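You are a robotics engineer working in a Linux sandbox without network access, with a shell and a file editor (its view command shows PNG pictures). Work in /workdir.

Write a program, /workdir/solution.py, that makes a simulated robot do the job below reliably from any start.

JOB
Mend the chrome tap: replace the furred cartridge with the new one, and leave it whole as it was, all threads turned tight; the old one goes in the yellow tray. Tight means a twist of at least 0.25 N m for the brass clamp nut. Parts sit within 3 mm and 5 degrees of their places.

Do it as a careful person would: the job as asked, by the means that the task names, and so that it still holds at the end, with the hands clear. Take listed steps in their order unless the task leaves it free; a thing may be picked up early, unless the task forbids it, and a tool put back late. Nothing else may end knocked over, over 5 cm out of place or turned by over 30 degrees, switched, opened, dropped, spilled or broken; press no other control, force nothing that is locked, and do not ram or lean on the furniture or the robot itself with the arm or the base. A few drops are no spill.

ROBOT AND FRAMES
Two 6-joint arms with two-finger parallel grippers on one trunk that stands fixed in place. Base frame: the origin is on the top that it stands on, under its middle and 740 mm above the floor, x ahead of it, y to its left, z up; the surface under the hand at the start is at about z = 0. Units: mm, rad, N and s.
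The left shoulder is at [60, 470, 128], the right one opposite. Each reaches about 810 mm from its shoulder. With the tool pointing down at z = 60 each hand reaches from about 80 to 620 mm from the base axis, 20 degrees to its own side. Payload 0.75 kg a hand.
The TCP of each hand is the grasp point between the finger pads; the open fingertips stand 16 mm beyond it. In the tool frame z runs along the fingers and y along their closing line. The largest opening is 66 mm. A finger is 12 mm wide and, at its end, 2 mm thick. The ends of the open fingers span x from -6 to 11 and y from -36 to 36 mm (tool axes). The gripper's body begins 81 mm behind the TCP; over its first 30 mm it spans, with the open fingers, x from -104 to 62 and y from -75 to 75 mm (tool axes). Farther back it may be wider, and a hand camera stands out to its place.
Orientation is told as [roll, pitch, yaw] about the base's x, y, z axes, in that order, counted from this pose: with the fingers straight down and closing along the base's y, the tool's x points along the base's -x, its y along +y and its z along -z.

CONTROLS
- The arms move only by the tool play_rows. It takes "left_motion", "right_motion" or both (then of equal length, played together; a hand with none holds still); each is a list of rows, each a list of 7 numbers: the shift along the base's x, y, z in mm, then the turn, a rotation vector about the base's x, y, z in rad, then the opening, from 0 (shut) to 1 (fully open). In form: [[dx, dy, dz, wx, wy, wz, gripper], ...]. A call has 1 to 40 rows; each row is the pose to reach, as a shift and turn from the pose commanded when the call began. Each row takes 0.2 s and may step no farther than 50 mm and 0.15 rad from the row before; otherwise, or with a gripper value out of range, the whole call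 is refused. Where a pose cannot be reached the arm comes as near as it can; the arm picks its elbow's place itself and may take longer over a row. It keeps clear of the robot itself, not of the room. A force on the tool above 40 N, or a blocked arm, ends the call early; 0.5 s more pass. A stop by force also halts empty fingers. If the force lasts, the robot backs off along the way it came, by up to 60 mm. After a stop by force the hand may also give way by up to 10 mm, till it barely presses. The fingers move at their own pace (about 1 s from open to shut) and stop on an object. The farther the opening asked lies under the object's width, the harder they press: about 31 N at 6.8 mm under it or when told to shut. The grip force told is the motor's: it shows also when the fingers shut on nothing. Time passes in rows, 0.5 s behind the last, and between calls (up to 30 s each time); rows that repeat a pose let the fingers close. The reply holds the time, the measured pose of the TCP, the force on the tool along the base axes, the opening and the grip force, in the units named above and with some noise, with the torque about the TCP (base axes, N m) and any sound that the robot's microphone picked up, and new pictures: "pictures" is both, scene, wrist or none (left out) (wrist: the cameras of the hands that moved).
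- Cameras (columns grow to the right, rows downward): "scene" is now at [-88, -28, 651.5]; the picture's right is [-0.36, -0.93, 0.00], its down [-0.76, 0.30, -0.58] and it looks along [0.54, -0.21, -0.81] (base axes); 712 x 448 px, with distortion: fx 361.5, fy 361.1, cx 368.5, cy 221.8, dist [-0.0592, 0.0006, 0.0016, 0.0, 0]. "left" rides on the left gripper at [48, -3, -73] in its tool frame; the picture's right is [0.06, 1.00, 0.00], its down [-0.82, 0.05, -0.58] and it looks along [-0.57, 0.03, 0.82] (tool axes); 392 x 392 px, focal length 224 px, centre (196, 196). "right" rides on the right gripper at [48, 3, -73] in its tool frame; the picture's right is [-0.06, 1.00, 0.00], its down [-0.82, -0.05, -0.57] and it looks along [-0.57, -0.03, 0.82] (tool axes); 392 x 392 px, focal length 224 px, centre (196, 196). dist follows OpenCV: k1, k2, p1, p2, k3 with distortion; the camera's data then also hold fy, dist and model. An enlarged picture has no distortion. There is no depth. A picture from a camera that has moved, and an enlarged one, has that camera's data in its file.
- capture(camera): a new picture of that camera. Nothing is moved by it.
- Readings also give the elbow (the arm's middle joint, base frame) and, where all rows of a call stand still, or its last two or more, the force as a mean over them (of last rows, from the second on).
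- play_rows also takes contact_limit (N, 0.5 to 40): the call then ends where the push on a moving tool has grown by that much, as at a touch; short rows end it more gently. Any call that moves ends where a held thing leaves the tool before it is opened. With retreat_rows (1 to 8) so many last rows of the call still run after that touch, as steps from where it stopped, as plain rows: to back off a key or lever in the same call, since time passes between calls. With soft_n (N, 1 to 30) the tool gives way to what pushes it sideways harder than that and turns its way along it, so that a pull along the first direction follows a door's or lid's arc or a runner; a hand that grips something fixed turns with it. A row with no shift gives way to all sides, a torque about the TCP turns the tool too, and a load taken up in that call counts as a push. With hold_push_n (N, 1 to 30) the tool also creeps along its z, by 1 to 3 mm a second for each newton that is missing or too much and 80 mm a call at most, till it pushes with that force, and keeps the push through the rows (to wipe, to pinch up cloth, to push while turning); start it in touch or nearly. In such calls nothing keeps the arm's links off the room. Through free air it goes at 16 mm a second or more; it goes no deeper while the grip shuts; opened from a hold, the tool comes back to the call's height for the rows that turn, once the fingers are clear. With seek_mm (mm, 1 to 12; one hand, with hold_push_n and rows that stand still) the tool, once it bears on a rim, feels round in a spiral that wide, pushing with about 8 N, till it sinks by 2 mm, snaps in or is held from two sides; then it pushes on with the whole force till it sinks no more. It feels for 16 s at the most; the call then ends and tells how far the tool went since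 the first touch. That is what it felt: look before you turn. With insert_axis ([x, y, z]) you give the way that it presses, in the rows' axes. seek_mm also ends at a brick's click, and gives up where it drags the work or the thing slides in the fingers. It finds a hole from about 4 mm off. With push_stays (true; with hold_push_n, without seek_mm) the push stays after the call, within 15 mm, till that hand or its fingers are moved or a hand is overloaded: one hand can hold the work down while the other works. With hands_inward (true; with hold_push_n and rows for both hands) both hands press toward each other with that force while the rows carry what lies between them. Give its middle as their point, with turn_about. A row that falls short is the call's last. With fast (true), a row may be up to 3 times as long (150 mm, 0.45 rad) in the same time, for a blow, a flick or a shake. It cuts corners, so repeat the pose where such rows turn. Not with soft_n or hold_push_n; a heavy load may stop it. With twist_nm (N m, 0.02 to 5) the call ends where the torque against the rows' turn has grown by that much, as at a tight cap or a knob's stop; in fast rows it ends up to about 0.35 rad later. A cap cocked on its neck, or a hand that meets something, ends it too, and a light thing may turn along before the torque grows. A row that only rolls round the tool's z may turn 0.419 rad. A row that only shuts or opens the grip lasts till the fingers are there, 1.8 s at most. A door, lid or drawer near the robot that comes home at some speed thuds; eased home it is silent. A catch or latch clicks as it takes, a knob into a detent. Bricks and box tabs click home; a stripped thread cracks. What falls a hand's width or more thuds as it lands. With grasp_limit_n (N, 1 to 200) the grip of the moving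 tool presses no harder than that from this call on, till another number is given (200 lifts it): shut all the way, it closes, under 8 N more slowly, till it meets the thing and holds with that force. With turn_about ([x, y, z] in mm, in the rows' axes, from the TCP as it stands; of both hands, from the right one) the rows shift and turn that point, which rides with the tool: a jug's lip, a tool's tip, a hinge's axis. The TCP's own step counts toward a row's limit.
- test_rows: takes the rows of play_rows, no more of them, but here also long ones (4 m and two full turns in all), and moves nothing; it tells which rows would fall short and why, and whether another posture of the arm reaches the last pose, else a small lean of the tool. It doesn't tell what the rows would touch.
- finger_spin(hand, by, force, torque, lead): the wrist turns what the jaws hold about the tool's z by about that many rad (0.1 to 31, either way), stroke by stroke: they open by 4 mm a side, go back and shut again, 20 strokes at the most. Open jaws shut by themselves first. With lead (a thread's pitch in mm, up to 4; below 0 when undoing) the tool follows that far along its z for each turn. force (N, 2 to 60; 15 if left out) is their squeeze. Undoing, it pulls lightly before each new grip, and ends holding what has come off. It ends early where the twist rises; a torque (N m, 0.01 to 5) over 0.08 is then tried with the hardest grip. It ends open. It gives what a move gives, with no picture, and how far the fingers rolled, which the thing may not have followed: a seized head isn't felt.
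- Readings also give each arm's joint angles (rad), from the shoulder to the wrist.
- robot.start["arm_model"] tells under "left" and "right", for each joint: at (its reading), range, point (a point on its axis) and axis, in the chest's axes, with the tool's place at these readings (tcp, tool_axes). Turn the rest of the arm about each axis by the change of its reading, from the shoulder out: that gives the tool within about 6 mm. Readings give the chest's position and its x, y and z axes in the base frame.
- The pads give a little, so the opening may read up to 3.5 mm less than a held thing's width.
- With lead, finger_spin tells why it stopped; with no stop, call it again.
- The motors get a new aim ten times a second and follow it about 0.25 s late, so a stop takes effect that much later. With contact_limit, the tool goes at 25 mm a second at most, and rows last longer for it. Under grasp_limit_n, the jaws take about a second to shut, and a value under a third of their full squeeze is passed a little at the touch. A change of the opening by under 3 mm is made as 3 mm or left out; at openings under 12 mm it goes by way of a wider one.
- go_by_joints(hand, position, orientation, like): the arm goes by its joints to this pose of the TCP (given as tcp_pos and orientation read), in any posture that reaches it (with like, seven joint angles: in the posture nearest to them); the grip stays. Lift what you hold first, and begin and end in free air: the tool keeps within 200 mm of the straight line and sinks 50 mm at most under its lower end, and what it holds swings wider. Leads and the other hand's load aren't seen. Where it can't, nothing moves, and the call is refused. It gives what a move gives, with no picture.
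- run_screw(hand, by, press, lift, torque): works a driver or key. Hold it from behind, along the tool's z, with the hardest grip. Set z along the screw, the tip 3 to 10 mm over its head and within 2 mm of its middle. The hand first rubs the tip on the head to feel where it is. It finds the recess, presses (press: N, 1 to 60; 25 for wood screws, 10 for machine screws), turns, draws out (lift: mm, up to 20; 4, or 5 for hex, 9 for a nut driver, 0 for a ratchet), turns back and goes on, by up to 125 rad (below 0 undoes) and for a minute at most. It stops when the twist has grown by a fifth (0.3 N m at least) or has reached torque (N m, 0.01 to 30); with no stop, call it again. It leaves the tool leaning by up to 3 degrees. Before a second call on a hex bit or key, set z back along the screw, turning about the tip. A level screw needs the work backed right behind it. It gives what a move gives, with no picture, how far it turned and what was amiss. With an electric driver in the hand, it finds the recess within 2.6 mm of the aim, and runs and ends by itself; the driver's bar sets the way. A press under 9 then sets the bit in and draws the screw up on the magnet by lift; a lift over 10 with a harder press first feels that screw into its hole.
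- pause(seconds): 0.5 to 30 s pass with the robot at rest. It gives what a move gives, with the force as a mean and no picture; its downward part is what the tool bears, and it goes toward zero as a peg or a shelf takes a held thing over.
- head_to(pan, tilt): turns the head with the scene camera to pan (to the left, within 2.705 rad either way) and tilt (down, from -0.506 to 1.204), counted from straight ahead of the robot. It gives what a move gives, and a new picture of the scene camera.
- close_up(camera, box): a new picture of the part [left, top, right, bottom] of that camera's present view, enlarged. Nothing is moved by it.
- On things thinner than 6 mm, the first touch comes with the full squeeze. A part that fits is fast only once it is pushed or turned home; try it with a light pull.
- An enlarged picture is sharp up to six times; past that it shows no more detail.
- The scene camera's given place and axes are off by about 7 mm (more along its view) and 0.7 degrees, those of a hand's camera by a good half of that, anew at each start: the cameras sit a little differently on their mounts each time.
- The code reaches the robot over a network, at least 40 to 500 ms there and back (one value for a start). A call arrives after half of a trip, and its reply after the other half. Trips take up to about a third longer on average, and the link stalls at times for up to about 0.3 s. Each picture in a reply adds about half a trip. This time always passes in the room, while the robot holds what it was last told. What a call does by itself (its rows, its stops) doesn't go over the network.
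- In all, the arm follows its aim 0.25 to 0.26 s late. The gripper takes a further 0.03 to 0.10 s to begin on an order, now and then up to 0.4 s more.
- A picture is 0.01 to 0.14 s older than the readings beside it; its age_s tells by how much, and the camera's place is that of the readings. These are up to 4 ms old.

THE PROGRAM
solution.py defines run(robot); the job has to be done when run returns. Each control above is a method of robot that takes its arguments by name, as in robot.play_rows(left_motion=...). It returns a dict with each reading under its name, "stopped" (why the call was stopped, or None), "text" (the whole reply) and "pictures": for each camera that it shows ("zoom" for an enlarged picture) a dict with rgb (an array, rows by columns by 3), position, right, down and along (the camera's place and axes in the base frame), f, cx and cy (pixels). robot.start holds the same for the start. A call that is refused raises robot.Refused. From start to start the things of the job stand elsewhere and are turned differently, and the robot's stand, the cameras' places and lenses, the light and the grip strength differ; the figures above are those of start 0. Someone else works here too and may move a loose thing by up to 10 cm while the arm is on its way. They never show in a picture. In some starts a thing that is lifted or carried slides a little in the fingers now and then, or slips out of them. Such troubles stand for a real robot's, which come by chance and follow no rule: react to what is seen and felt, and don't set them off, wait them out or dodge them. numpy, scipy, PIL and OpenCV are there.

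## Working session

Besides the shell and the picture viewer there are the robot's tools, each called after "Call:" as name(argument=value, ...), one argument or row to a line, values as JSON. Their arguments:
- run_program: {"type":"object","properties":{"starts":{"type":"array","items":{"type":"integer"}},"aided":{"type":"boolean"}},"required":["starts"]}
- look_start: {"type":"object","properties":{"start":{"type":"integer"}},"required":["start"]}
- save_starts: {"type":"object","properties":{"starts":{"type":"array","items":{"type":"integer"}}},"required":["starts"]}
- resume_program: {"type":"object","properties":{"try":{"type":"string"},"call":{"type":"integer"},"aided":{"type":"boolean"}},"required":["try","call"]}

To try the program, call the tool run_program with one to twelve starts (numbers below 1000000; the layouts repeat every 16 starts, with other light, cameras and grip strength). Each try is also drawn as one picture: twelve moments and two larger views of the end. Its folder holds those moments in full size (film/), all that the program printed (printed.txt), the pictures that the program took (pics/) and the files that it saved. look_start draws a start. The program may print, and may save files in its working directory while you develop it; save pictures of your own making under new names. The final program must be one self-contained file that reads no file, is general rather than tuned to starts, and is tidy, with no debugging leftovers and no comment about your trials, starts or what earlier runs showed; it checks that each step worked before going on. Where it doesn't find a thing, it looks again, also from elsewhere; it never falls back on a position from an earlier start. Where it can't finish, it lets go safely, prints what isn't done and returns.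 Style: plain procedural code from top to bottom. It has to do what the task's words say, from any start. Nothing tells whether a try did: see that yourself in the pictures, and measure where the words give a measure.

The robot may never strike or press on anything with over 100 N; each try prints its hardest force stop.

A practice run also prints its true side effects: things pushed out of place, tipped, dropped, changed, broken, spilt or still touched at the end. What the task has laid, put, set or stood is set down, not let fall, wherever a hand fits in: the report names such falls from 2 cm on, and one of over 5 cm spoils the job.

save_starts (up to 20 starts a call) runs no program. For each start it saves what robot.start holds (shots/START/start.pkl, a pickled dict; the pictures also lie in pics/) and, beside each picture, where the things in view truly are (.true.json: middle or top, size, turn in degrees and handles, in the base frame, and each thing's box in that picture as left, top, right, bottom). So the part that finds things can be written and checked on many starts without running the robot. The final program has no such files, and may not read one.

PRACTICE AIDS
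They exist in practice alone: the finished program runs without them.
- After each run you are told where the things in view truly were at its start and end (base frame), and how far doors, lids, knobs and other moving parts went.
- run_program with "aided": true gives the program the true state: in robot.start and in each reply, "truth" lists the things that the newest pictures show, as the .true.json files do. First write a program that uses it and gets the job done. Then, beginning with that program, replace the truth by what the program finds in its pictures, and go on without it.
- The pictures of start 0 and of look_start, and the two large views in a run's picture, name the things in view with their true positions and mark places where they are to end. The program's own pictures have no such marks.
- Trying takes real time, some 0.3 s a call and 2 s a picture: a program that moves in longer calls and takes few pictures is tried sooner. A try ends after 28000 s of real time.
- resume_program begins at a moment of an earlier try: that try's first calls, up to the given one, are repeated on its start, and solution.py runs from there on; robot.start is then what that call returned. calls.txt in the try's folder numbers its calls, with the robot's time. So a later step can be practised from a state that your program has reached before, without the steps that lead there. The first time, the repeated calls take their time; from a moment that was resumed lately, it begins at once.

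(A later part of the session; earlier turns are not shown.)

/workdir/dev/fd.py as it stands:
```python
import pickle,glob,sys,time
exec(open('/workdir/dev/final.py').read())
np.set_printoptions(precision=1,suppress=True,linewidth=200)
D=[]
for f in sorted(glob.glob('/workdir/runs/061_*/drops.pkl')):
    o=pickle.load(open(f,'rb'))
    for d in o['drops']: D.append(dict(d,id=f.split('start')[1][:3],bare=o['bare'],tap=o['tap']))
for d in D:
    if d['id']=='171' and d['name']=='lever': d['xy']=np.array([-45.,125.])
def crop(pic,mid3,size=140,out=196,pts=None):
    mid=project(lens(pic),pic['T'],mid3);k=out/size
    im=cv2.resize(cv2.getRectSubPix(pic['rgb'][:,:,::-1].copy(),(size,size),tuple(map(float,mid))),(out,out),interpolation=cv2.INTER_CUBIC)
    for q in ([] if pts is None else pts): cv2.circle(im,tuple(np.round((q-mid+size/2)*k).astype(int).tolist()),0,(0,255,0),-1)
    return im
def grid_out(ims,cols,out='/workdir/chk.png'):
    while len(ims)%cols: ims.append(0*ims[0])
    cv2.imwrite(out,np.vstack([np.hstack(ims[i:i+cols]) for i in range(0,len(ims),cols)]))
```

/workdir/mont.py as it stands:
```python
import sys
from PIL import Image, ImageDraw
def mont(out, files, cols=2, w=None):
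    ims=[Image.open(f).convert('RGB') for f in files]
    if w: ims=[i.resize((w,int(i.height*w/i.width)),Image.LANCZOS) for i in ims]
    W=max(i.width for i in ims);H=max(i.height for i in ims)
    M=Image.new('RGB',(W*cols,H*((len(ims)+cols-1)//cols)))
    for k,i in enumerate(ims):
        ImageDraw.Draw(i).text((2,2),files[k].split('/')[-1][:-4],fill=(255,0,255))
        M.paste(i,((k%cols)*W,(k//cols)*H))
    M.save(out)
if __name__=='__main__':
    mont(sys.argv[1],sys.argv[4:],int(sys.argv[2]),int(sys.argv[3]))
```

```bash
cd /workdir; sed -n 1010,1380p dev/final.py
```

```text
        job['places'][name] = part_at(job, hand)
        raise Slipped('the %s slipped out of the fingers' % name)


def see_held(job, hand):
    """Measure how the part lies in the fingers."""
    check_hold(job, hand)
    arm = job[hand]
    pic, part = look(job, hand), PARTS[arm['load']]
    turn = np.degrees(np.arctan2(*arm['held'][1, :2]))
    guess, freedom = turned(part_at(job, hand), -turn), (.02, .1, .1 * ('dots' in part))
    fits = [fit_part(pic, part, guess, (10, 2, 10), freedom, [turn])]
    if fits[0][1] < .7:
        for lean in (-.15, .15, -.3, .3):
            fits.append(fit_part(pic, part, guess @ small([0, 0, 0, 0, lean, 0]), (12, 2, 14), freedom, [turn]))
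    P, seen = max(fits, key=lambda fit: fit[1])
    if seen > .55:
        arm['held'] = inv(tool(job, hand)) @ P


def carry(job, hand, P, pace=25.):
    go(job, hand, carrying(job, hand, P), pace)
    check_hold(job, hand)


def fetch(job, hand, name):
    """Find a loose part, look at it once more from close by, and lift it."""
    width = PARTS[name]['width']
    for _ in range(5):
        P = find(job, hand, name)
        yaw = clear_yaw(job, hand, name, P)
        if abs(yaw - heading(tool(job, hand))) > 20:
            go(job, hand, at_height(holding(name, P, yaw), tool(job, hand)[2, 3]))
        go(job, hand, moved(holding(name, P, yaw), [0, 0, 40]), 15, 1.)
        P = see_on_mat(job, hand, name, P[:2, 3], 10)
        if P is None:
            continue
        if name in ('ring', 'nut'):
            grip(job, hand, (width + 20) / 66)
        approach(job, hand, holding(name, P, yaw))
        settle(job, hand, holding(name, P, yaw), 1.3)
        if take_hold(job, hand, name, P):
            go(job, hand, moved(tool(job, hand), [0, 0, 50]), 12)
            see_held(job, hand)
            return
        job['places'][name] = P
        grip(job, hand, (width + 18) / 67)
    raise Trouble('the fingers do not get hold of the ' + name)


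def lift_clear(job, hand):
    """Lift the held part straight up till it is clear of the tap."""
    name, start = job[hand]['load'], tool(job, hand)
    part = PARTS[name]
    clear = part['meets'] + 15 if name == 'cartridge' else STEM_TOP + part['height'] + 12
    for _ in range(3):
        offset = tool(job, hand)[2, 3] - part_at(job, hand)[2, 3]
        if part_at(job, hand)[2, 3] < part['meets'] - 3:
            creep(job, hand, at_height(start, part['meets'] + offset), 5)
        if part_at(job, hand)[2, 3] < clear:
            approach(job, hand, at_height(start, clear + offset))
        see_held(job, hand)
        if part_at(job, hand)[2, 3] > clear - 6:
            return
    raise Slipped('the %s does not lift off' % name)


def push_home(job, hand, turn):
    """Lower the held part over the tap's axis till it is on its seat, or nearly; false if it will not go."""
    part, tilt = PARTS[job[hand]['load']], job[hand]['held'][0, 2]
    for attempt, offset in enumerate([(0, 0), (-.7, -.6), (.6, -.7), (-.6, .7), (.7, .6), (0, 0)]):
        xy = job['axis'] + offset
        carry(job, hand, upright(xy, part['meets'] + 16, turn), 7)
        see_held(job, hand)
        if creep(job, hand, carrying(job, hand, upright(xy, part['guided'], turn))):
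            push_down(job, hand, 8)
        elif attempt % 2 == 0:
            push_down(job, hand, 8, 3, seek_mm=3)
        see_held(job, hand)
        if part['seat'] + part['slack'] < part_at(job, hand)[2, 3] < part['guided'] - 3:
            creep(job, hand, carrying(job, hand, upright(job['axis'], part['seat'] + part['slack'] - 3, turn)))
            see_held(job, hand)
        P = part_at(job, hand)
        if P[2, 3] < part['seat'] + part['slack'] and P[2, 2] > .99:
            return True
        approach(job, hand, moved(tool(job, hand), [0, 0, part['meets'] + 14 - P[2, 3]]))
        if abs(job[hand]['held'][0, 2] - tilt) > .14:
            break
    return False


def set_down(job, name):
    """Take the part in the left hand from over the tap to a free place on the mat."""
    part, taken = PARTS[name], obstacles(job['places'], name)[:, :2]
    turn = 0 if name == 'lever' else YAW
    leave_tap(job, 'left')
    if abs(joints(job, 'left')[5] - .4) > 1.5:
        roll(job, .4 - joints(job, 'left')[5])
    carry(job, 'left', upright(BESIDE, 165 + part['height'], turn), 30)
    for place in PLACES:
        if np.linalg.norm(taken - place, axis=1).min() < part['radius'] + 20:
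            continue
        P = upright(place, MAT_Z + part['height'], turn)
        carry(job, 'left', moved(P, [0, 0, 70]), 30)
        carry(job, 'left', moved(P, [0, 0, 22]), 15)
        see_held(job, 'left')
        if creep(job, 'left', carrying(job, 'left', moved(P, [0, 0, 2])), 5) or part_at(job, 'left')[2, 3] < P[2, 3] + 8:
            job['places'][name] = at_height(part_at(job, 'left'), P[2, 3])
            grip(job, 'left', min(1, (part['width'] + 16) / 66))
            go(job, 'left', moved(tool(job, 'left'), [0, 0, 80]), 20)
            go(job, 'left', over(BESIDE, 200, YAW), 30, 1.)
            return
        carry(job, 'left', moved(P, [0, 0, 70]), 15)
    raise Trouble('there is no free place on the mat for the ' + name)


# ---------------------------------------------------------------- parts that have fallen

def floor_at(xy):
    """The height of the slab, the mat or the table at these places."""
    on_slab, on_mat = (np.abs(xy) < SLAB).all(-1), (np.abs(np.add(xy, [40, 0])) < [165, 300]).all(-1)
    return np.where(on_slab, SLAB_Z, MAT_Z * on_mat)


def by_slab(xy):
    return (np.abs(xy) < SLAB + 65).all()


def resting(part, xy, floor, lean, turn=0.):
    """The pose of a part whose middle is over xy and which touches the floor, leaning by so many degrees."""
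    a, half = np.radians(lean), part['height'] / 2
    middle = upright(xy, floor + part['radius'] * abs(np.sin(a)) + half * abs(np.cos(a)), turn)
    return middle @ small([0, 0, 0, 0, a, 0]) @ upright((0, 0), half)


def aspect(part, P, pic, whole):
    """Those edges of a part, lying anyhow, that a picture can show; dots and handle only if the whole part is asked for."""
    x, y, z = apply(inv(P), pic['T'][:3, 3])
    r, h, aside = part['radius'], part['height'], np.hypot(x, y)
    top, under, flank = int(z > .2 * aside), int(z < -h - .2 * aside), int(aside > 2 * r)
    arcs = part['arcs'] * top + [(r, -h, 0, 360), (part['bore'], -h, 0, 360)] * under
    arcs += [(9.6, -2, 50, 310)] * int(z < -h - 1.4 * aside and 'dots' not in part)
    arcs += [(r, level, -70, 70) for level, shown in ((0, top), (-h, under)) if flank and not shown]
    return dict(arcs=arcs, flanks=[(r, -h, 0)] * flank, dots=part.get('dots', []) * (whole * top),
                pairs=part.get('handle', []) * whole)


def refine_fallen(pics, part, P, whole):
    """The pose near P that suits all pictures best, and the share of the part's outline that they show."""
    def view(pic):
        shape = aspect(part, P, pic, whole)
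        return pic, lambda v: drawn(lens(pic), pic['T'], outline_of(shape, P @ small(v), pic['T'][:3, 3]))
    tries = [(0, 0, 0, 0, 0, a) for a in np.arange(-3.14, 3.14, .04)] * whole
    v, seen = fit_outline([view(pic) for pic in pics], [5, 5, 5, .2, .2, 3 if whole else 1e-5], tries, (6, 4, 3, 2))
    return P @ small(v), seen


def fit_fallen(pics, part, xy):
    """Try all the ways in which a part can rest near xy; it leans only where the slab may prop it."""
    coarse, found = [slopes(pic, 2.5) for pic in pics], []
    shifts = np.vstack([grid((36, 36, 0), 3.5) + [0, 0, floor] for floor in np.unique(floor_at(xy + grid((50, 50), 50)))])
    for lean in range(0, 181, 15 if by_slab(xy) else 90):
        for turn in np.linspace(0, 360, 1 + int(23.5 * np.sin(np.radians(lean))), endpoint=False):
            P = resting(part, xy, 0, lean, turn)
            outlines = [outline_of(aspect(part, P, pic, False), P, pic['T'][:3, 3])[::3] for pic in pics]
            scores = sum(scan(*view, shifts) for view in zip(pics, coarse, outlines))
            found.append((scores.max() + .15 * (lean % 90 == 0), moved(P, shifts[np.argmax(scores)])))
    likeliest = sorted(found, key=lambda pair: -pair[0])[:6]
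    P = max((refine_fallen(pics, part, P, False) for _, P in likeliest), key=lambda fit: fit[1])[0]
    return refine_fallen(pics, part, P, 'handle' in part)


def examine(job, name, xy):
    """Look at a place from three sides; the pose of the part, however it lies, if it is there."""
    def vacant(place):
        apart = [np.linalg.norm(Q[:2, 3] - place) for other, Q in job['places'].items() if other != name]
        return np.hypot(*place) > 44 and min(apart, default=np.inf) > 25

    views = [aimed([*xy, 195], YAW + side) @ pose(np.eye(3), [60, 0, 0]) for side in (-60, 0, 60)]
    views, pics = [view for view in views if joints_for(job, 'left', view)[1] < 10], []
    if len(views) < 2 or not vacant(xy):
        return None
    for view in views:
        go(job, 'left', view, 30, 1.)
        pics.append(look(job, 'left'))
    P, seen = fit_fallen(pics, PARTS[name], xy)
    return P if seen > .72 and vacant(P[:2, 3] - P[:2, 2] * PARTS[name]['height'] / 2) else None


def find_fallen(job, name):
    """The pose of a part that has fallen: sought by its colour, and on the slab, where chrome does not stand out."""
    on_slab = [np.array(xy) for xy in ((-35., 58), (35., 58), (-35., -58))]
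    for lookout in LOOKOUTS:
        spots = colour_spots(look_round(job, 'left', lookout), name)
        for xy in spots[:2] + on_slab * (lookout is None) + spots[2:]:
            P = examine(job, name, xy)
            if P is not None:
                return P
    raise Trouble('the %s was not found after its fall' % name)


def with_floor(points, xy):
    """These points, and more on the floor round xy."""
    near = grid((152, 152), 8) + xy
    return np.vstack([points, np.c_[near, floor_at(near)]])


def cramped(clearance):
    """What it counts against a pose that the hand has only so much room."""
    return np.inf if clearance < -3 else max(6 - clearance, 0) + 20 * (clearance < 1.2)


def ways_to_take(name, P, G, points):
    """The turns about the part's axis at which the grip G gets at the part at P, each with what counts against it."""
    for spin in range(0, 360, 15):
        T = turned(P, spin) @ G
        if T[2, 2] < -.68 and abs(T[2, 1]) < .4 and abs(heading(T) - YAW) < 110:
            way_in = [T] + [moved(T @ BACK, [0, 0, z]) for z in (0, 40, 80)]
            yield cramped(min(room(goal, name, points) for goal in way_in)) + 3 * T[2, 2] + 8 * abs(T[2, 1]), spin


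def ways_to_put(name, angle, G, spot, points):
    """For a part gripped at this angle to its axis: the best pose to let go of it so that it stands, lies, or stands on its head."""
    best = {}
    for yaw, tilt in product((0, 35, -125), range(-42, 51, 4)):
        quarters = min(round(abs(angle - tilt) / 90), 2)
        askew = abs(abs(angle - tilt) - 90 * quarters)
        if askew <= (34, 10, 20)[quarters] and (yaw > -90 or tilt > -10):
            Q = resting(PARTS[name], spot, MAT_Z, angle - tilt, yaw)
            cost = cramped(room(Q @ G, name, points)) + 10 * quarters + askew / 12 + abs(tilt) / 50 + (yaw != 0)
            if cost < best.get(quarters, [np.inf])[0]:
                best[quarters] = cost, Q
    return best.values()


def righting_grip(job, name, P):
    """The tool's pose on a fallen part, and the pose, nearest to upright, in which that grip can set it down."""
    height, others = PARTS[name]['height'], obstacles({other: Q for other, Q in job['places'].items() if other != name})
    spot = max(grid((100, 60), 10) + [-45, 195],
               key=lambda xy: min(np.linalg.norm(others[:, :2] - xy, axis=1).min(), 80) - np.linalg.norm(xy - CLEARING) / 12)
    here, there, ways = with_floor(obstacles(job['places'], name), P[:2, 3]), with_floor(others, spot), []
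    for angle, depth in product(range(-178, 180, 4), (7, height / 2, height - 6)):
        G = aimed([0, 0, -depth], 0, angle) @ pose(np.eye(3), [-PADS, 0, -7])
        takes = [(cost, spin) for cost, spin in ways_to_take(name, P, G, here) if cost < np.inf]
        for (first, spin), (second, Q) in product(takes, ways_to_put(name, angle, G, spot, there) if takes else []):
            if name != 'lever' or abs(turned(Q, -spin)[2, 0]) < .15:
                ways.append((first + second + abs(2 * depth - height) / 40, upright((0, 0), 0, spin) @ G, turned(Q, -spin)))
    for _, G, Q in sorted(ways, key=lambda way: way[0]):
        if all(joints_for(job, 'left', goal)[1] < 2 for goal in (P @ G, at_height(P @ G @ BACK, 160), Q @ G)):
            return G, Q
    raise Trouble('the hand does not get at the fallen ' + name)


def move_fallen(job, name, P):
    """Take the part at P and set it down on a free spot of the mat, as near upright as one grip allows; gives its place."""
    part, (G, Q) = PARTS[name], righting_grip(job, name, P)
    high, wide = np.interp(min(P[1, 3], Q[1, 3]), [90, 170], [190, 100]), min(1, (part['width'] + 20) / 66)
    go(job, 'left', at_height(P @ G @ BACK, high + 10), 25, wide)
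    approach(job, 'left', P @ G @ BACK, 45)
    pic = look(job, 'left')
    shown, seen = fit_part(pic, aspect(part, P, pic, True), P, (8, 8, 8))
    sight, shift = gap(shown, pic['T'])[:3], gap(shown, P)[:3]
    P = moved(P, shift - sight * shift[2] / min(sight[2], -60))
    if seen > .55:
        go(job, 'left', moved(P @ G, gap(P @ G @ BACK, P @ G)[:3] / 2), 7)
        settle(job, 'left', P @ G, 1.3, contact_limit=15)
        if abs(grip(job, 'left', 0) - part['width']) < 4:
            job['left'].update(load=name, held=inv(G))
            drawn_back = P @ G @ BACK @ inv(G)
            for goal, pace in ((drawn_back, 12), (at_height(drawn_back, high), 25), (at_height(Q, high), 25),
                               (moved(Q, [0, 0, 40]), 20), (moved(Q, [0, 0, 14]), 8)):
                carry(job, 'left', goal, pace)
            push_down(job, 'left', 4, 8)
            P = Q
        grip(job, 'left', wide)
        go(job, 'left', tool(job, 'left') @ BACK, 8)
    approach(job, 'left', at_height(tool(job, 'left'), high + 10), 80)
    return P[:2, 3]


def recover(job, name):
    """Find a part that has fallen, and turn it, a quarter at a time, till it stands upright on the mat."""
    P, level = None, MAT_Z + PARTS[name]['height']
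    for _ in range(7):
        P = job['places'][name] = find_fallen(job, name) if P is None else P
        if P[2, 2] > (.993 if by_slab(P[:2, 3]) else .96) and abs(P[2, 3] - level) < 6:
            job['places'][name] = upright(P[:2, 3], level, heading(P))
            return
        try:
            P = examine(job, name, move_fallen(job, name, P))
        except Slipped as setback:
            print('Setback: %s.' % setback)
            let_go(job, 'left')
            P = None
    raise Trouble('the %s does not come to stand upright' % name)


# ---------------------------------------------------------------- stripping the tap

def regrip_nut(job, top, angle):
    """Open, wind the last joint to angle, and take the nut, whose top is at this height."""
    P = upright(job['axis'], top)
    for _ in range(3):
        if opening(job, 'left') < 30:
            let_go(job, 'left')
            go(job, 'left', over(job['axis'], 190, YAW), 15)
            approach(job, 'left', holding('nut', P, YAW, 0))
        grip(job, 'left', 1)
        settle(job, 'left', moved(holding('nut', P, heading(tool(job, 'left')), 0), [0, 0, 5]), 3)
        wind_to(job, angle)
        settle(job, 'left', holding('nut', P, heading(tool(job, 'left')), 0))
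        if take_hold(job, 'left', 'nut', P):
            return
    raise Slipped('the fingers do not get hold of the nut')


def nut_lifts(job):
    if not creep(job, 'left', moved(tool(job, 'left'), [0, 0, 12])):
        return False
    see_held(job, 'left')
    return part_at(job, 'left')[2, 3] > THREAD_START + 5


def unscrew(job, top):
    """Turn the nut up its thread and lift it off; one that only rests on the thread's start lifts, but does not turn."""
    raised = top > PARTS['nut']['seat'] + 1
    for stroke in range(9):
        regrip_nut(job, top, -2.6)
        if (raised or stroke > 3) and nut_lifts(job):
            return
        if not roll(job, 5.2, PITCH):
            top = min(top + 1.25, THREAD_START)
            if top > THREAD_START - .5 and nut_lifts(job):
                return
    raise Trouble('the nut does not come off its thread')


def pull_lever(job, attempt):
    """Pull the lever off briskly: under a slow pull the fingers creep off it and the tap lifts along."""
    if tool(job, 'left')[2, 3] < PARTS['shroud']['seat'] + 19.5:
        raise Slipped('the fingers reach past the lever to the shroud')
    play(job, 'left', [np.array([0, 0, 45 + 10 * attempt, 0, 0, 0])], fast=attempt > 0)
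    see_held(job, 'left')
    if part_at(job, 'left')[2, 3] < PARTS['lever']['seat'] + 10:
        raise Slipped('the lever stayed on its stem')


def take_off(job, name, P, attempt):
    """Grip the part that sits on the tap at P, free it and lift it clear."""
    goal = holding(name, P, YAW, dict(lever=20, nut=0).get(name))
    if name == 'lever' or abs(heading(tool(job, 'left')) - YAW) > 10:
        go(job, 'left', at_height(goal, 190), 15)
    approach(job, 'left', goal)
    if name == 'nut':
        unscrew(job, P[2, 3])
    else:
        settle(job, 'left', goal, 1.2)
        if not take_hold(job, 'left', name, P):
            raise Slipped('the fingers missed the ' + name)
    if name == 'lever':
        pull_lever(job, attempt)
    lift_clear(job, 'left')


def strip(job, name, disturbed=False):
    """Take a part off the tap and stand it on the mat; if it slips out on the way, see where it has got to."""
    for attempt in range(6):
        fell = job['places'].get(name)
        P = None
        if fell is None or np.hypot(*fell[:2, 3]) < 40:
            come_near_tap(job)
```

```bash
cd /workdir; sed -n 1380,1700p dev/final.py
```

```text
            come_near_tap(job)
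            P = see_on_tap(job, name, 14 if attempt or disturbed else 0)
        if P is None and fell is None:
            raise Trouble('the %s is not to be seen on the tap' % name)
        if P is None:
            if name == 'ring':
                find(job, 'left', name)
            else:
                recover(job, name)
            return
        if name in ('shroud', 'nut') and not (attempt or disturbed):
            job['axis'] = P[:2, 3]
        try:
            take_off(job, name, P, attempt)
            set_down(job, name)
            return
        except Slipped as setback:
            print('Setback: %s.' % setback)
            let_go(job, 'left')
    raise Trouble('the %s does not come off' % name)


# ---------------------------------------------------------------- exchanging the cartridge

def take_old(job):
    """Lift the old cartridge out of the tap by its neck."""
    P = upright(job['axis'], PARTS['cartridge']['seat'])
    usual = bearing(job, 'right', job['axis'])
    go(job, 'right', moved(over(job['axis'], 190, usual, 35), 2 * AWAY['right']), 30, 1.)
    for yaw in (usual, usual - 10, usual + 10):
        go(job, 'right', over(job['axis'], 190, yaw, 35), 20)
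        shown, seen = fit_part(look(job, 'right'), dict(PARTS['stem'], pairs=[]), P, (4, 4, 4), (0, 0, .03))
        if seen > .55:
            break
    else:
        raise Trouble('the old cartridge is not to be seen in the tap')
    across = tool(job, 'right')[:3, 1]
    P = moved(P, across * (across @ gap(shown, P)[:3]))
    approach(job, 'right', holding('cartridge', P, yaw, 35))
    settle(job, 'right', holding('cartridge', P, yaw, 35))
    if not take_hold(job, 'right', 'cartridge', P):
        raise Slipped('the fingers missed the old cartridge')
    lift_clear(job, 'right')
    leave_tap(job, 'right')


def lying_at(spot):
    """The pose of a cartridge, its foot just touching down, that is being laid on its side at a spot."""
    return upright(spot[:2, 3], 50.5, 110 + heading(spot)) @ small([16, 0, 0, 0, np.radians(65), 0])


def lay_down(job, spot):
    carry(job, 'right', moved(lying_at(spot), [0, 0, 25]), 12)
    carry(job, 'right', moved(lying_at(spot), [0, 0, 10]), 8)
    push_down(job, 'right', 4, 8)
    grip(job, 'right', .55)
    go(job, 'right', moved(tool(job, 'right'), [0, 0, 90]), 15)


def lay_in_tray(job, tray):
    """Take the held cartridge over the tray, see that this is still there, and lay the cartridge in it."""
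    for _ in range(3):
        carry(job, 'right', upright([-100, -150], 190, 70), 30)
        carry(job, 'right', moved(lying_at(tray), [0, 0, 75]), 30)
        see_held(job, 'right')
        tray, seen = fit_part(look(job, 'right', None), PARTS['tray'], tray, (20, 20, 0), (0, 0, .05))
        if seen > .33:
            lay_down(job, tray)
            return
        tray = find_tray(job)[0]
    raise Trouble('the yellow tray is not where it seemed to be')


def tray_filled(job):
    """Whether something that is not yellow, and about as large as a cartridge, lies in the tray."""
    tray, pic = find_tray(job)
    colours = colours_at(pic, tray, grid((40, 50, 0), 2))
    blue = np.log((colours[:, 2] + 8) / (colours[:, 1] + 8))
    return np.mean(blue > np.median(blue) + .55) > .12


def remove_old(job):
    """Lift the old cartridge out of the tap and lay it in the tray."""
    for _ in range(4):
        tray = find_tray(job)[0]
        try:
            take_old(job)
            lay_in_tray(job, tray)
        except Slipped as setback:
            print('Setback: %s.' % setback)
            let_go(job, 'right')
        if tray_filled(job):
            job['places'].pop('cartridge', None)
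            return
    raise Trouble('the old cartridge does not get into the tray')


def put_in(job):
    """Stand the cartridge that the right hand holds in the tap's bore."""
    yaw = bearing(job, 'right', job['axis'])
    clear = upright(job['axis'], PARTS['cartridge']['meets'] + 18, yaw)
    carry(job, 'right', moved(clear, 2 * AWAY['right']), 30)
    carry(job, 'right', clear, 15)
    see_held(job, 'right')
    if not (push_home(job, 'right', yaw) or push_home(job, 'right', yaw - 10)):
        raise Trouble('the new cartridge does not go into the tap')
    let_go(job, 'right')


def turn_home(job):
    """Turn the new cartridge till the tongue under it drops into its slot."""
    come_near_tap(job)
    yaw, pushes = YAW, 0
    for attempt in range(12):
        go(job, 'left', over(job['axis'], 188, yaw), 15)
        P = see_stem(job)
        if P is None:
            yaw = YAW + 15 * (-1) ** attempt
            continue
        off = (heading(P) + 90) % 180 - 90
        if pushes and P[2, 3] < 145 + 1.5 * pushes and abs(off) < min(4.5, 2.5 + pushes / 2):
            leave_tap(job, 'left')
            return
        goal = over(job['axis'], 144, yaw)
        approach(job, 'left', goal)
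        settle(job, 'left', goal, 1.2)
        grip(job, 'left', 0)
        roll(job, np.radians(-off), pace=.2)
        push_down(job, 'left', 5, 6)
        pushes += 1
        let_go(job, 'left')
    raise Trouble('the new cartridge does not drop into its slot')


def fit_new(job):
    """Stand the new cartridge in the tap and turn it into its slot."""
    for _ in range(4):
        try:
            fetch(job, 'right', 'cartridge')
            put_in(job)
        except Slipped as setback:
            print('Setback: %s.' % setback)
            let_go(job, 'right')
            if np.hypot(*job['places']['cartridge'][:2, 3]) > 10:
                continue
            del job['places']['cartridge']
        withdraw(job, 'right')
        turn_home(job)
        return
    raise Trouble('the new cartridge does not stay in the fingers')


# ---------------------------------------------------------------- building the tap up again

def put_on(job, name):
    """Take the part in the left hand from the mat down on to the tap; false if it had to go back to the mat."""
    part = PARTS[name]
    turn = 0 if name == 'lever' else YAW
    clear = upright(job['axis'], STEM_TOP + part['height'] + 13, turn)
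    carry(job, 'left', upright(BESIDE, 165 + part['height'], turn), 30)
    carry(job, 'left', moved(clear, AWAY['left']), 30)
    see_held(job, 'left')
    carry(job, 'left', clear, 12)
    if push_home(job, 'left', turn):
        return True
    lift_clear(job, 'left')
    set_down(job, name)
    return False


def tighten(job):
    """Run the nut down its thread, then turn it on in small steps till it resists with well over the twist asked for."""
    rolled = 0.
    for stroke in range(10):
        regrip_nut(job, max(PARTS['nut']['seat'], THREAD_START - rolled * PITCH / (2 * np.pi)), 2.6)
        if not stroke:
            push_down(job, 'left', 4, 3)
        start, fast = joints(job, 'left')[5], rolled < 11
        stop = roll(job, -5.2 if fast else -3.9, PITCH, .4 if fast else .1, twist_nm=.25)
        rolled += start - joints(job, 'left')[5]
        if 'torque' in stop and rolled > 11:
            break
    else:
        raise Slipped('the nut does not run down its thread')
    for attempt in range(4):
        regrip_nut(job, PARTS['nut']['seat'], .5 + .13 * attempt)
        for _ in range(24):
            roll(job, -.025)
            if -read_pose(job, 'left')[:3, 2] @ job['now']['left_wrist_torque'] > TIGHT - .03 * attempt:
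                return
    raise Slipped('the nut does not come tight')


def check_seat(job, name, slack, askew):
    """The part's pose on the tap, which has to be within slack of its seat and turned by less than askew."""
    P = see_on_tap(job, name, slack + 2, slack)
    if P is None or abs(heading(P)) > askew:
        raise Slipped('the %s does not sit on the tap as it should' % name)
    return P


def line_up(job, name):
    """See that the part is ready to be pressed home, and turn the lever into line with the spout while it is still loose."""
    for _ in range(3):
        P = check_seat(job, name, PARTS[name]['slack'] + 2, 12)
        if abs(heading(P)) < 2:
            return
        approach(job, 'left', holding(name, P, YAW, 0))
        settle(job, 'left', holding(name, P, YAW, 0), 1.2)
        grip(job, 'left', 0)
        roll(job, np.radians(-heading(P)), pace=.05)
        let_go(job, 'left')


def ease_off(job):
    """Take a push back the way it came till the left hand rises, so that the fingertips do not drag what they pressed."""
    low, up = tool(job, 'left')[2, 3], row_for(job, 'left', np.array([0, 0, 12., 0, 0, 0]))[:3]
    for _ in range(10):
        if tool(job, 'left')[2, 3] < low + 5:
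            play(job, 'left', [np.r_[up, 0, 0, 0]])


def press_home(job, name):
    """Press the shroud or the lever down with the fingertips till it snaps in."""
    above = over(job['axis'], PARTS[name]['seat'] + 28, YAW, PARTS[name]['slant'])
    for attempt in range(4):
        if 'snap' in job['heard']:
            return
        line_up(job, name)
        approach(job, 'left', above)
        settle(job, 'left', above, 2)
        if grip(job, 'left', .45) > 36:
            grip(job, 'left', 1)
        else:
            push_down(job, 'left', 30 if attempt or name == 'lever' else 24, 12)
            if attempt > 1 and 'snap' not in job['heard']:
                play(job, 'left', ramp(np.array([0, 0, -24., 0, 0, 0]), 3))
            ease_off(job)
        approach(job, 'left', at_height(above, 195), 25)
    if 'snap' not in job['heard']:
        raise Slipped('the %s does not snap in' % name)


def refit(job, name):
    """Put a part back on the tap and make it fast; if that goes wrong, take it off and begin anew."""
    for _ in range(5):
        try:
            fetch(job, 'left', name)
            job['heard'] = ''
            if not put_on(job, name):
                continue
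            if name == 'nut':
                tighten(job)
            let_go(job, 'left')
            if name in ('shroud', 'lever'):
                press_home(job, name)
            check_seat(job, name, 3, 3.3)
            leave_tap(job, 'left')
            return
        except Slipped as setback:
            print('Setback: %s.' % setback)
            let_go(job, 'left')
            strip(job, name, True)
    raise Trouble('the %s does not go back on to the tap' % name)


# ---------------------------------------------------------------- the job

def put_away(job, hand):
    """Set down what the hand holds: on a free place if it gets there, or else gently on what is under it."""
    name = job[hand]['load']
    x, y, z = part_at(job, hand)[:3, 3]
    if np.hypot(x, y) < 10 and z < PARTS[name]['meets']:
        return
    try:
        if hand == 'left':
            set_down(job, name)
        else:
            carry(job, hand, upright([-100, -150], 190, 70), 30)
            lay_down(job, upright([-150, -100], MAT_Z))
    except Trouble:
        for _ in range(4 if opening(job, hand) > 5 else 0):
            push_down(job, hand, 4, 25)


def clear_hand(job, hand):
    """Set down whatever the hand still holds, let go, and take it away."""
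    if job[hand]['load'] and opening(job, hand) > 5:
        put_away(job, hand)
    try:
        let_go(job, hand)
        withdraw(job, hand)
    except Trouble:
        play(job, hand, ramp(np.array([0, 0, 100., 0, 0, 0]), 15), 1.)


def run(robot):
    job = dict(robot=robot, now=robot.start, heard='', base=np.eye(4), axis=np.zeros(2), places={})
    stack = ['lever', 'shroud', 'nut', 'ring']
    steps = [('find the tap', get_ready, ())]
    steps += [('take the %s off' % name, strip, (name,)) for name in stack]
    steps += [('lay the old cartridge in the tray', remove_old, ()), ('put the new cartridge in', fit_new, ())]
    steps += [('put the %s back' % name, refit, (name,)) for name in reversed(stack)]
    mishaps = (Trouble, robot.Refused, ValueError, cv2.error)
    try:
        while steps:
            _, step, arguments = steps[0]
            step(job, *arguments)
            steps.pop(0)
        print('The tap has its new cartridge and is whole again; the old one is in the tray.')
    except mishaps as mishap:
        print('Stopped: %s. Not done: %s.' % (mishap, '; '.join(words for words, _, _ in steps)))
    for hand in ('left', 'right') if 'slab' in job else ():
        try:
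            clear_hand(job, hand)
        except mishaps as mishap:
            print('The %s hand is not clear: %s.' % (hand, mishap))
```

```bash
cd /workdir/dev; cat fl.sh m2.py; cat devlog.py | head -130
```

```text
#!/bin/bash
# fl.sh RUNDIR : the log of the recoveries
awk '/DROP|== recover/{p=1} /== (strip|refit|remove_old|fit_new|put_on)/{p=0} p||/!!/' /workdir/runs/$1/dev.txt | grep -v "heard: *$" | sed 's/fit  (8, 8, 8)/fit/; s/  */ /g' | cut -c1-${2:-170}
_run=run
def drop(job,name,back):
    h=PARTS[name]['height'];turn=0 if name=='lever' else YAW
    a=np.array([*job['axis'],171+h]);way=np.array([a,a+AWAY['left'],[*BESIDE,165+h],[-60,170,70+h]])
    s=np.random.uniform(.5,2.3);f=lambda s:np.array([np.interp(s,range(4),way[:,k]) for k in range(3)])
    p,q=f(s),f(s+.6)
    if back: p,q=q,p;carry(job,'left',upright(BESIDE,165+h,turn),30)
    elif s>1: leave_tap(job,'left')
    carry(job,'left',upright(p,p[2],turn),20)
    go(job,'left',carrying(job,'left',upright(q,max(q[2],150),turn)),10,1.)
    job['left']['load']=None;job['places'][name]=upright(q,q[2])
    say('DROP',name,round(s,2));raise Slipped('deliberate drop of the '+name)
def run(robot):
    L=Logger(robot);JOB['robot']=L;np.random.seed(None)
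    todo={('lever',0),('lever',1),('nut',np.random.randint(2))}|({('shroud',np.random.randint(2))} if np.random.rand()<.5 else set())
    def maybe(back):
        def f(job,name):
            if (name,back) in todo: todo.remove((name,back));drop(job,name,back)
        return f
    hook('set_down',before=maybe(0));hook('put_on',before=maybe(1))
    hook('get_ready',before=lambda job:setattr(L,'job',job))
    try: _run(L)
    except Exception as e:
        say(traceback.format_exc()[-600:]);print('CRASHED',L.n,repr(e))
import json, pickle, base64, zlib, traceback
np.set_printoptions(precision=3,suppress=True,linewidth=200)
JOB={}
class Logger:
    def __init__(s,robot,n=0):
        s.robot=robot;s.start=robot.start;s.Refused=robot.Refused;s.n=n-1;s.job=None;s.truth={};s.note('start',{},robot.start)
    def note(s,name,kw,r):
        s.n+=1
        d={k:v for k,v in r.items() if k!='pictures'}
        for c,p in r.get('pictures',{}).items():
            cv2.imwrite('p%03d_%s.png'%(s.n,c),p['rgb'][:,:,::-1]); d.setdefault('pics',{})[c]={k:v for k,v in p.items() if k!='rgb'}
        tr=r.get('truth') or []
        if r.get('pictures'): s.truth={}
        for t in (tr['things'] if isinstance(tr,dict) else tr):
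            if 'centre' in t: s.truth[t['name']]=t
        x={}
        j=s.job
        if j and 'left' in j and 'right' in j and 'base' in j:
            old=j['now']
            if 'left_tcp_pos' in r: j['now']=r
            for h in('left','right'): x[h]=tool(j,h);x[h+'_mount']=j[h]['mount']
            j['now']=old
        extra=[l[:110] for l in r.get('text','').split('\n') if l.startswith(('heard','stopped','left hand','right hand'))]
        if extra: say('!!',*extra)
        with open('log.jsonl','a') as f: f.write(json.dumps(dict(n=s.n,call=name,kw=kw,r=d,x=x),default=lambda o:np.array(o).tolist())+'\n')
        return r
    def __getattr__(s,name):
        return lambda **kw: s.note(name,kw,getattr(s.robot,name)(**kw))
def say(*a):
    with open('dev.txt','a') as f: print(JOB['robot'].n if JOB else 0,*a,file=f)
def show(job,t='',h='left'):
    r=job['now'];T=tool(job,h);e=np.degrees(Rot.from_matrix(T[:3,:3]@DOWN).as_euler('xyz'))
    say(t,'p',T[:3,3].round(1),'o',e.round(1),'F',r[h+'_contact_force'],'Tz',r[h+'_wrist_torque'][2],'w',r[h+'_gripper_width'],'q6 %.2f'%r[h+'_joint angles'][-1])
def save_state(job):
    j={k:v for k,v in job.items() if k not in('robot','now')}
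    for h in('left','right'): j[h]=dict(j[h],pic=None,views=[{k:v for k,v in w.items() if k!='pic'} for w in j[h]['views']])
    j['n']=job['robot'].n
    pickle.dump(j,open('state_%d.pkl'%job['robot'].n,'wb'))
def dev_job(robot):
    old=pickle.loads(zlib.decompress(base64.b64decode(STATE))) if STATE else {}
    robot=Logger(robot,old.pop("n",0));job=JOB;job.update(robot=robot,now=robot.start,axis=np.zeros(2),places={},heard='')
    job.update(old)
    robot.job=job
    return job
def truths(*names):
    return ' '.join('%s %s y%d t%d'%(k.split()[0][:3] if 'cartr' in k else '',[int(c) for c in t['centre']],t['yaw'],t['tilt']) for k,t in JOB['robot'].truth.items() if any(n in k for n in names))
def hook(name,before=None,after=None):
    if name not in globals(): return
    f=globals()[name]
    def g(*a,**k):
        if before: before(*a,**k)
        r=f(*a,**k)
        if after: after(r,*a,**k)
        return r
    globals()[name]=g
def _fit(r,pic,part,guess,reach,*a,**k):
    name=[k for k,v in PARTS.items() if v['arcs' if 'arcs' in v else 'boxes'] is part.get('arcs' if 'arcs' in v else 'boxes')];name=name[0] if name else '';P=r[0]
    say('  fit',name,tuple(reach),P[:3,3].round(1),'lean',np.degrees(P[:2,2]).round(1),'yaw %.0f'%heading(P),'seen %.2f'%r[1],'| T',truths(*([dict(socket='body',stem='cartr').get(name,name)] if name else ['lever','shroud','nut'])))
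hook('fit_part',after=_fit)
hook('see_held',after=lambda r,job,h:say('  held',job[h]['held'][:3,3].round(1),'yaw %.1f'%heading(part_at(job,h))))
hook('see_stem',after=lambda r,job:r is None or say('  stem yaw %.1f'%heading(r)))
hook('take_hold',after=lambda r,job,h,n,P:show(job,'grip '+n,h))
hook('push_down',after=lambda r,job,h,f,*a,**k:show(job,'push %s %s'%(f,k or ''),h))
hook('roll',after=lambda r,job,a,*b,**k:(job['now']['left_gripper_width']<50) and show(job,'roll %.2f'%a))
hook('fit_outline',after=lambda r,views,*a,**k:JOB['robot'].n<60 and len(views)==2 and say('fingers',r[0].round(3),round(r[1],2)))
for _n in 'strip set_down refit find put_on tighten press_home remove_old lay_in_tray fit_new put_in turn_home clear_hand'.split():
    hook(_n,before=lambda job,*a,_n=_n,**k:(say('==',_n,*[x for x in a if isinstance(x,str)]),save_state(job)))
hook('clear_yaw',after=lambda r,*a:say('  yaw %.0f'%r))
hook('colour_spots',after=lambda r,pic,n:say('  spots',n,[q.round().tolist() for q in r]))
def _cm(r,pic,name):
    JOB_last[:]=[r]
JOB_last=[]
hook('colour_match',after=_cm)
hook('see_on_mat',after=lambda r,*a:r is None or say('  tint %.2f'%JOB_last[0][1][np.linalg.norm(JOB_last[0][0]-r[:2,3],axis=2)<20].max()))
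def _go(r,job,h,goal,pace=25.,*a,**k):
    with open('go.txt','a') as f: print(job['robot'].n,h,pace,*goal[:3,3].round(1),*gap(tool(job,h),goal).round(3),file=f)
hook('go',after=_go)
def _creep(r,job,h,goal,*a):
    say('  creep',r,job['robot'].n-JOB['n0'],'calls, miss',gap(goal,tool(job,h))[:3].round(1),'Fz',job['now'][h+'_contact_force'][2])
hook('creep',before=lambda *a:JOB.update(n0=JOB['robot'].n),after=_creep)
def _slip(self,*a):
    Exception.__init__(self,*a);say('!! SLIPPED',*a)
Slipped.__init__=_slip
def _tr(self,*a):
    Exception.__init__(self,*a);say('!! TROUBLE',*a)
Trouble.__init__=_tr
hook('tray_filled',after=lambda r,job:say('  tray filled',r))
def _lean(P): return np.degrees(np.arccos(np.clip(P[2,2],-1,1)))
hook('fit_fallen',after=lambda r,pics,part,xy:say('  fallen',np.round(xy),'->',r[0][:3,3].round(1),'lean %.0f'%_lean(r[0]),'x',r[0][:3,0].round(1),'z',r[0][:3,2].round(1),'seen %.2f'%r[1],'| T',truths([k for k,v in PARTS.items() if v is part][0])))
def _rg(r,job,name,P):
    G,Q=r;T=P@G;c=G@[PADS,0,7,1]
    say('  plan pick yaw %.0f tilt %.0f d %.0f -> %s tilt %.0f lean %.0f'%(heading(T),np.degrees(np.arccos(-T[2,2]))*-np.sign(T[2,0]),-c[2],Q[:2,3].round(),np.degrees(np.arcsin((Q@G)[0,2])),_lean(Q)))
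hook('righting_grip',after=_rg)
for _n in 'recover move_fallen'.split():
    hook(_n,before=lambda job,*a,_n=_n,**k:(say('==',_n,*[x for x in a if isinstance(x,str)]),save_state(job)))
```

```bash
cd /workdir/dev; ./fl.sh 064_start191 170 | tail -70
```

```text
67 !! heard: pop
73 !! heard: thud
73 DROP lever 0.99
73 !! SLIPPED deliberate drop of the lever
74 == recover lever
76 spots lever [[-58.0, -64.0], [30.0, 70.0], [-56.0, 68.0], [36.0, -60.0]]
85 fallen [-58. -64.] -> [-51.9 -69.6 33.4] lean 8 x [-1. 0.2 0.1] z [0.1 0. 1. ] seen 0.57 | T [326, 79, 42] y-84 t0
94 fallen [30. 70.] -> [33.4 60.6 34.7] lean 92 x [-0.5 -0. 0.9] z [ 0. -1. -0.] seen 0.61 | T [326, 79, 42] y-84 t0
103 fallen [-35. 58.] -> [-30.9 41.9 54.6] lean 3 x [ 1. 0.1 -0. ] z [ 0. -0. 1.] seen 0.76 | T [326, 79, 42] y-84 t0
103 == move_fallen lever
103 plan pick yaw 66 tilt -44 d 13 -> [-138. 185.] tilt -34 lean 12
109 fit [-32.2 42.4 55.4] lean [ 1.2 -2.4] yaw 6 seen 0.76 | T [390, 41, 120] y-90 t0 [326, 79, 42] y-84 t0
122 push 4 p [-127.2 184.6 28.9] o [ 0.1 34.2 -0.4] F [2.2, 0.3, 7.4] Tz -0.12 w 47.5 q6 0.57
135 fallen [-138. 185.] -> [-131.8 186. 34.9] lean 4 x [ 0.5 -0.8 -0. ] z [0.1 0. 1. ] seen 0.84 | T [240, 251, 22] y-146 t0
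152 !! heard: pop
361 !! stopped in row 3 (right hand): it sank and bears again, or is held from two sides; the commanded pose is now t
452 !! heard: thud
452 DROP nut 2.05
452 !! SLIPPED deliberate drop of the nut
454 == recover nut
456 spots nut [[-64.0, 146.0], [32.0, -192.0], [40.0, 8.0], [-56.0, -192.0]]
465 fallen [-64. 146.] -> [-52.2 147.3 36.6] lean 0 x [ 1. -0. 0.] z [-0. -0. 1.] seen 0.99 | T [337, 187, 23] y-116 t0
465 == find left nut
469 fit nut (30, 30, 0) [-52.1 147.1 36. ] lean [ 0. -0.] yaw 0 seen 1.00 | T [337, 187, 23] y-116 t0
469 tint 0.80
469 yaw -35
472 fit nut (10, 10, 0) [-52.1 147.2 36. ] lean [-0. 0.] yaw 0 seen 1.00 | T [337, 187, 23] y-116 t0
472 tint 0.83
478 grip nut p [-49.3 144.8 29.9] o [ 0.1 -8.1 -34.9] F [-1.0, 0.8, 4.9] Tz 0.04 w 40.6 q6 0.29
481 fit nut (10, 2, 10) [-52.4 147.7 87.9] lean [ 0.5 -0.5] yaw -35 seen 1.00 | T [337, 188, 73] y-116 t0
481 held [ 3.5 0.2 -7.2] yaw -35.0
539 !! stopped in row 33 (left hand): the torque grew by the amount asked; the commanded pose is now the measured one
548 !! left hand out of reach, approached as far as the arm can: row 1 (row 1: the arm is stretched; short by 0.0 mm 
573 !! heard: thud
573 DROP shroud 1.5
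573 !! SLIPPED deliberate drop of the shroud
574 == recover shroud
576 spots shroud [[-48.0, 196.0], [-148.0, 178.0], [-68.0, -60.0], [20.0, 60.0]]
585 fallen [-48. 196.] -> [-38.2 195.9 47. ] lean 8 x [ 1. 0. -0.1] z [ 0.1 -0.1 1. ] seen 0.83 | T [350, 236, 28] y94 t180
585 == find left shroud
589 fit shroud (30, 30, 0) [-45.2 201. 47. ] lean [-0. 0.] yaw 0 seen 0.68 | T [350, 236, 28] y94 t180
589 tint 0.79
589 yaw -35
592 fit shroud (10, 10, 0) [-38.7 196.3 47. ] lean [-0. 0.] yaw -0 seen 0.80 | T [350, 236, 28] y94 t180
592 tint 0.74
599 grip shroud p [-34.8 194.6 32.5] o [ 0.2 -7.8 -34.8] F [0.2, 1.2, -0.6] Tz -0.01 w 48.1 q6 0.15
602 fit shroud (10, 2, 10) [-36.2 192.9 93. ] lean [0.7 1.2] yaw -35 seen 0.71 | T [350, 236, 77] y94 t180
602 held [ -1.5 -1.4 -10.9] yaw -35.2
655 !! stopped in row 3 (left hand): it sank and bears again, or is held from two sides; the commanded pose is now th
681 !! stopped in row 3 (left hand): it sank and bears again, or is held from two sides; the commanded pose is now th
812 !! stopped in row 3 (left hand): it sank and bears again, or is held from two sides; the commanded pose is now th
927 !! stopped in row 3 (left hand): it sank and bears again, or is held from two sides; the commanded pose is now th
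951 !! TROUBLE the shroud does not go back on to the tap
```

```bash
cd /workdir/dev; cat t68.py; cat t67.py | head -50; ls ../runs/064_start191 | grep -E "p5[789]|state"; cd ..; python3 mont.py /tmp/m.png 3 450 runs/064_start191/p579_zoom.png runs/064_start191/p582_zoom.png runs/064_start191/p585_zoom.png runs/064_start191/p589_zoom.png runs/064_start191/p592_zoom.png runs/064_start191/p602_zoom.png
```

```text
import pickle,json
exec(open('/workdir/dev/final.py').read())
np.set_printoptions(precision=2,suppress=True,linewidth=200)
import glob
def offline(f):
    job=pickle.load(open(f,'rb'));d=f.rsplit('/',1)[0]
    for l in open(d+'/log.jsonl'):
        r=json.loads(l)
        if r['n']<=job['n'] and 'left_tcp_pos' in r['r']: job['now']=r['r']
    return job
if __name__=='__main__':
  for s in (170,172,181):
    job=offline(sorted(glob.glob('/workdir/runs/061_start%d/state*'%s))[-1])
    print(s,job['left']['range'].T)
    for xy in [(-140,170),(-140,140),(-100,150),(-30,190)]:
        for t in (-42,0,52):
            q=joints_for(job,'left',over(xy,150,0,0))[0];q=joints_for(job,'left',over(xy,150,0,t),q)[0]
            q2,m=joints_for(job,'left',over(xy,35,0,t),q);print(xy,t,q,q2,round(m,1))
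exec(open('fd.py').read());exec(open('ff.py').read())
from multiprocessing import Pool
J=[];prev={}
for d in D:
    prev.setdefault(d['id'],[]).append(d['xy'])
    for xy in [(-30,55),(30,55),(-100,100),(-20,170)]:
        xy=np.array(xy,float)
        if min(np.linalg.norm(xy-e) for e in prev[d['id']])>70 and np.linalg.norm(xy-d['xy'])<105: J.append((d,xy))
def one(j):
    d,xy=j;P,seen,_,_=fit_fallen(d['pics'],d['name'],xy);return d['id'],d['name'],xy,P[:3,3],np.degrees(np.arccos(P[2,2])).round(),round(seen,2)
with Pool(2) as p:
    for r in p.map(one,J,1): print(*r)
p570_zoom.png
p576_zoom.png
p579_zoom.png
p582_zoom.png
p585_zoom.png
p589_zoom.png
p592_zoom.png
state_103.pkl
state_135.pkl
state_156.pkl
state_170.pkl
state_226.pkl
state_243.pkl
state_267.pkl
state_281.pkl
state_309.pkl
state_323.pkl
state_342.pkl
state_368.pkl
state_391.pkl
state_407.pkl
state_434.pkl
state_454.pkl
state_465.pkl
state_481.pkl
state_503.pkl
state_556.pkl
state_574.pkl
state_58.pkl
state_585.pkl
state_602.pkl
state_702.pkl
state_715.pkl
state_733.pkl
state_74.pkl
state_762.pkl
state_777.pkl
state_795.pkl
state_839.pkl
state_852.pkl
state_869.pkl
state_936.pkl
state_951.pkl
state_953.pkl
```

```bash
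cd /workdir/dev; for s in 195 196 197; do echo "#### $s"; ./fl.sh 064_start$s 170 | tail -32; done
```

```text
#### 195
76 == recover lever
78 spots lever [[-34.0, 246.0], [64.0, 380.0], [-60.0, 68.0], [-62.0, -70.0]]
87 fallen [-34. 246.] -> [-27.9 242.6 10.3] lean 178 x [ 0.7 -0.7 -0. ] z [-0. 0. -1.] seen 0.90 | T [339, 302, 22] y48 t180
87 == move_fallen lever
87 plan pick yaw 47 tilt -39 d 20 -> [-122. 185.] tilt 50 lean 92
91 fit [-28.5 242.5 10.4] lean [-1.8 0.7] yaw 137 seen 0.86 | T [390, 40, 120] y-90 t0 [339, 302, 22] y48 t180
102 push 4 p [-145. 185.8 40.8] o [ 0.6 -50.4 -1. ] F [-3.8, 2.4, 10.8] Tz 0.11 w 47.4 q6 2.44
114 fallen [-122. 185.] -> [-146.6 187. 30.3] lean 93 x [ 0. -0.7 -0.7] z [-1. 0. -0.1] seen 0.68 | T [257, 258, 27] y89 t90
116 spots lever [[-138.0, 194.0], [98.0, 380.0], [-62.0, 68.0], [-62.0, -70.0]]
125 fallen [-138. 194.] -> [-120.5 188.1 31.4] lean 90 x [ 0. -1. -0.] z [1. 0. 0.] seen 0.82 | T [257, 258, 27] y89 t90
125 == move_fallen lever
125 plan pick yaw 2 tilt -17 d 20 -> [-128. 185.] tilt 50 lean 32
129 fit [-121.8 188.7 30.7] lean [57.3 2.1] yaw -23 seen 0.59 | T [390, 40, 120] y-90 t0 [257, 258, 27] y89 t90
140 push 4 p [-141. 185.1 34.8] o [ 0.7 -49.8 -0.8] F [-0.6, -1.7, 3.8] Tz 0.19 w 45.9 q6 2.45
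152 fallen [-128. 185.] -> [-147.2 193.5 35.1] lean 6 x [-0.9 -0.5 0. ] z [ 0.1 -0.1 1. ] seen 0.87 | T [273, 248, 22] y118 t0
165 !! heard: pop
241 !! heard: thud
241 DROP nut 1.82
241 !! SLIPPED deliberate drop of the nut
244 == recover nut
246 spots nut [[40.0, 6.0], [-36.0, 222.0], [30.0, -200.0], [-60.0, -200.0]]
255 fallen [-36. 222.] -> [ -5.6 230.4 9.2] lean 179 x [-1. -0. 0.] z [-0. 0. -1.] seen 0.90 | T [383, 269, 23] y114 t180
264 fallen [-35. 58.] -> [-13. 86.6 28.5] lean 81 x [-0. 0.2 -1. ] z [-0.1 1. 0.2] seen 0.60 | T [383, 269, 23] y114 t180
273 fallen [35. 58.] -> [43.4 70.9 25.6] lean 105 x [ 0.3 0. -1. ] z [-1. -0.1 -0.3] seen 0.67 | T [383, 269, 23] y114 t180
282 fallen [-35. -58.] -> [-49.2 -36.2 48.7] lean 84 x [-0. -0.1 -1. ] z [-0.1 -1. 0.1] seen 0.65 | T 
286 spots nut [[-6.0, 228.0], [-32.0, -182.0], [160.0, 142.0], [54.0, 98.0]]
295 fallen [160. 142.] -> [129.6 152.8 5.6] lean 105 x [ 0.3 0. -1. ] z [-1. 0. -0.3] seen 0.50 | T [383, 269, 23] y114 t180
304 fallen [54. 98.] -> [35.2 65.1 25. ] lean 108 x [ 0.3 0. -1. ] z [-1. -0.1 -0.3] seen 0.65 | T [383, 269, 23] y114 t180
308 spots nut [[52.0, -72.0], [40.0, -178.0], [-16.0, 230.0], [-140.0, -180.0]]
308 !! TROUBLE the nut was not found after its fall
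308 == clear_hand left
310 == clear_hand right
#### 196
100 !! heard: pop
382 !! heard: thud
382 DROP nut 1.66
382 !! SLIPPED deliberate drop of the nut
383 == recover nut
385 spots nut [[32.0, 162.0], [40.0, 8.0], [30.0, -194.0], [-58.0, -194.0]]
394 fallen [ 32. 162.] -> [ 55.2 152.3 31.8] lean 85 x [ 0.1 -0.1 -1. ] z [ 0.6 -0.8 0.1] seen 0.91 | T [434, 204, 30] y40 t90
394 == move_fallen nut
394 plan pick yaw -50 tilt -19 d 14 -> [-141. 135.] tilt 50 lean 16
399 fit [ 54.7 152.6 32.9] lean [ 37. -43.5] yaw -50 seen 0.94 | T [434, 204, 30] y40 t90 [295, 275, 28] y-90 t0 [399, 255, 22] y156 t0
411 push 4 p [-147.2 135.3 38.9] o [ 0.6 -50.1 -0. ] F [-2.0, 1.6, 7.6] Tz 0.15 w 39.8 q6 2.32
424 fallen [-141. 135.] -> [-149.5 132.8 36.6] lean 0 x [ 1. 0. -0.] z [ 0. -0. 1.] seen 0.99 | T [240, 173, 23] y75 t0
424 == find left nut
428 fit nut (30, 30, 0) [-149.4 132.5 36. ] lean [ 0. -0.] yaw -0 seen 1.00 | T [240, 173, 23] y75 t0
428 tint 0.81
428 yaw -35
431 fit nut (10, 10, 0) [-149.4 132.5 36. ] lean [ 0. -0.] yaw -0 seen 1.00 | T [240, 173, 23] y75 t0
431 tint 0.84
436 grip nut p [-145.2 131.1 28.5] o [ 0.2 -8. -34.8] F [1.8, -3.5, 8.4] Tz 0.06 w 40.2 q6 0.48
439 fit nut (10, 2, 10) [-150.1 133.5 88.3] lean [ 0.6 -0.1] yaw -35 seen 1.00 | T [240, 174, 74] y74 t0
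439 held [ 3.7 0.1 -8.3] yaw -35.1
505 !! stopped in row 35 (left hand): the torque grew by the amount asked; the commanded pose is now the measured one
547 !! heard: thud
547 DROP shroud 0.67
547 !! SLIPPED deliberate drop of the shroud
563 !! SLIPPED the fingers missed the shroud
578 !! SLIPPED the fingers missed the shroud
596 !! SLIPPED the fingers missed the shroud
612 !! SLIPPED the fingers missed the shroud
631 !! SLIPPED the fingers missed the shroud
647 !! SLIPPED the fingers missed the shroud
651 !! TROUBLE the shroud does not come off
#### 197
71 !! heard: pop
77 !! heard: thud
77 DROP lever 0.97
77 !! SLIPPED deliberate drop of the lever
78 == recover lever
80 spots lever [[112.0, 380.0], [190.0, 380.0], [-270.0, -12.0], [134.0, 180.0]]
89 fallen [112. 380.] -> [112. 418.4 27.1] lean 91 x [-0. -0.1 1. ] z [-1. -0.1 -0. ] seen 0.53 | T [225, 39, 42] y-98 t0
98 fallen [190. 380.] -> [218.6 337.8 15.2] lean 96 x [ 0.1 1. -0.2] z [-1. 0. -0.1] seen 0.64 | T [225, 39, 42] y-98 t0
107 fallen [-35. 58.] -> [-31.1 44.2 54.3] lean 3 x [ 1. -0.1 -0. ] z [ 0. -0. 1.] seen 0.76 | T [225, 39, 42] y-98 t0
107 == move_fallen lever
107 !! TROUBLE the hand does not get at the fallen lever
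107 == clear_hand left
109 == clear_hand right
```

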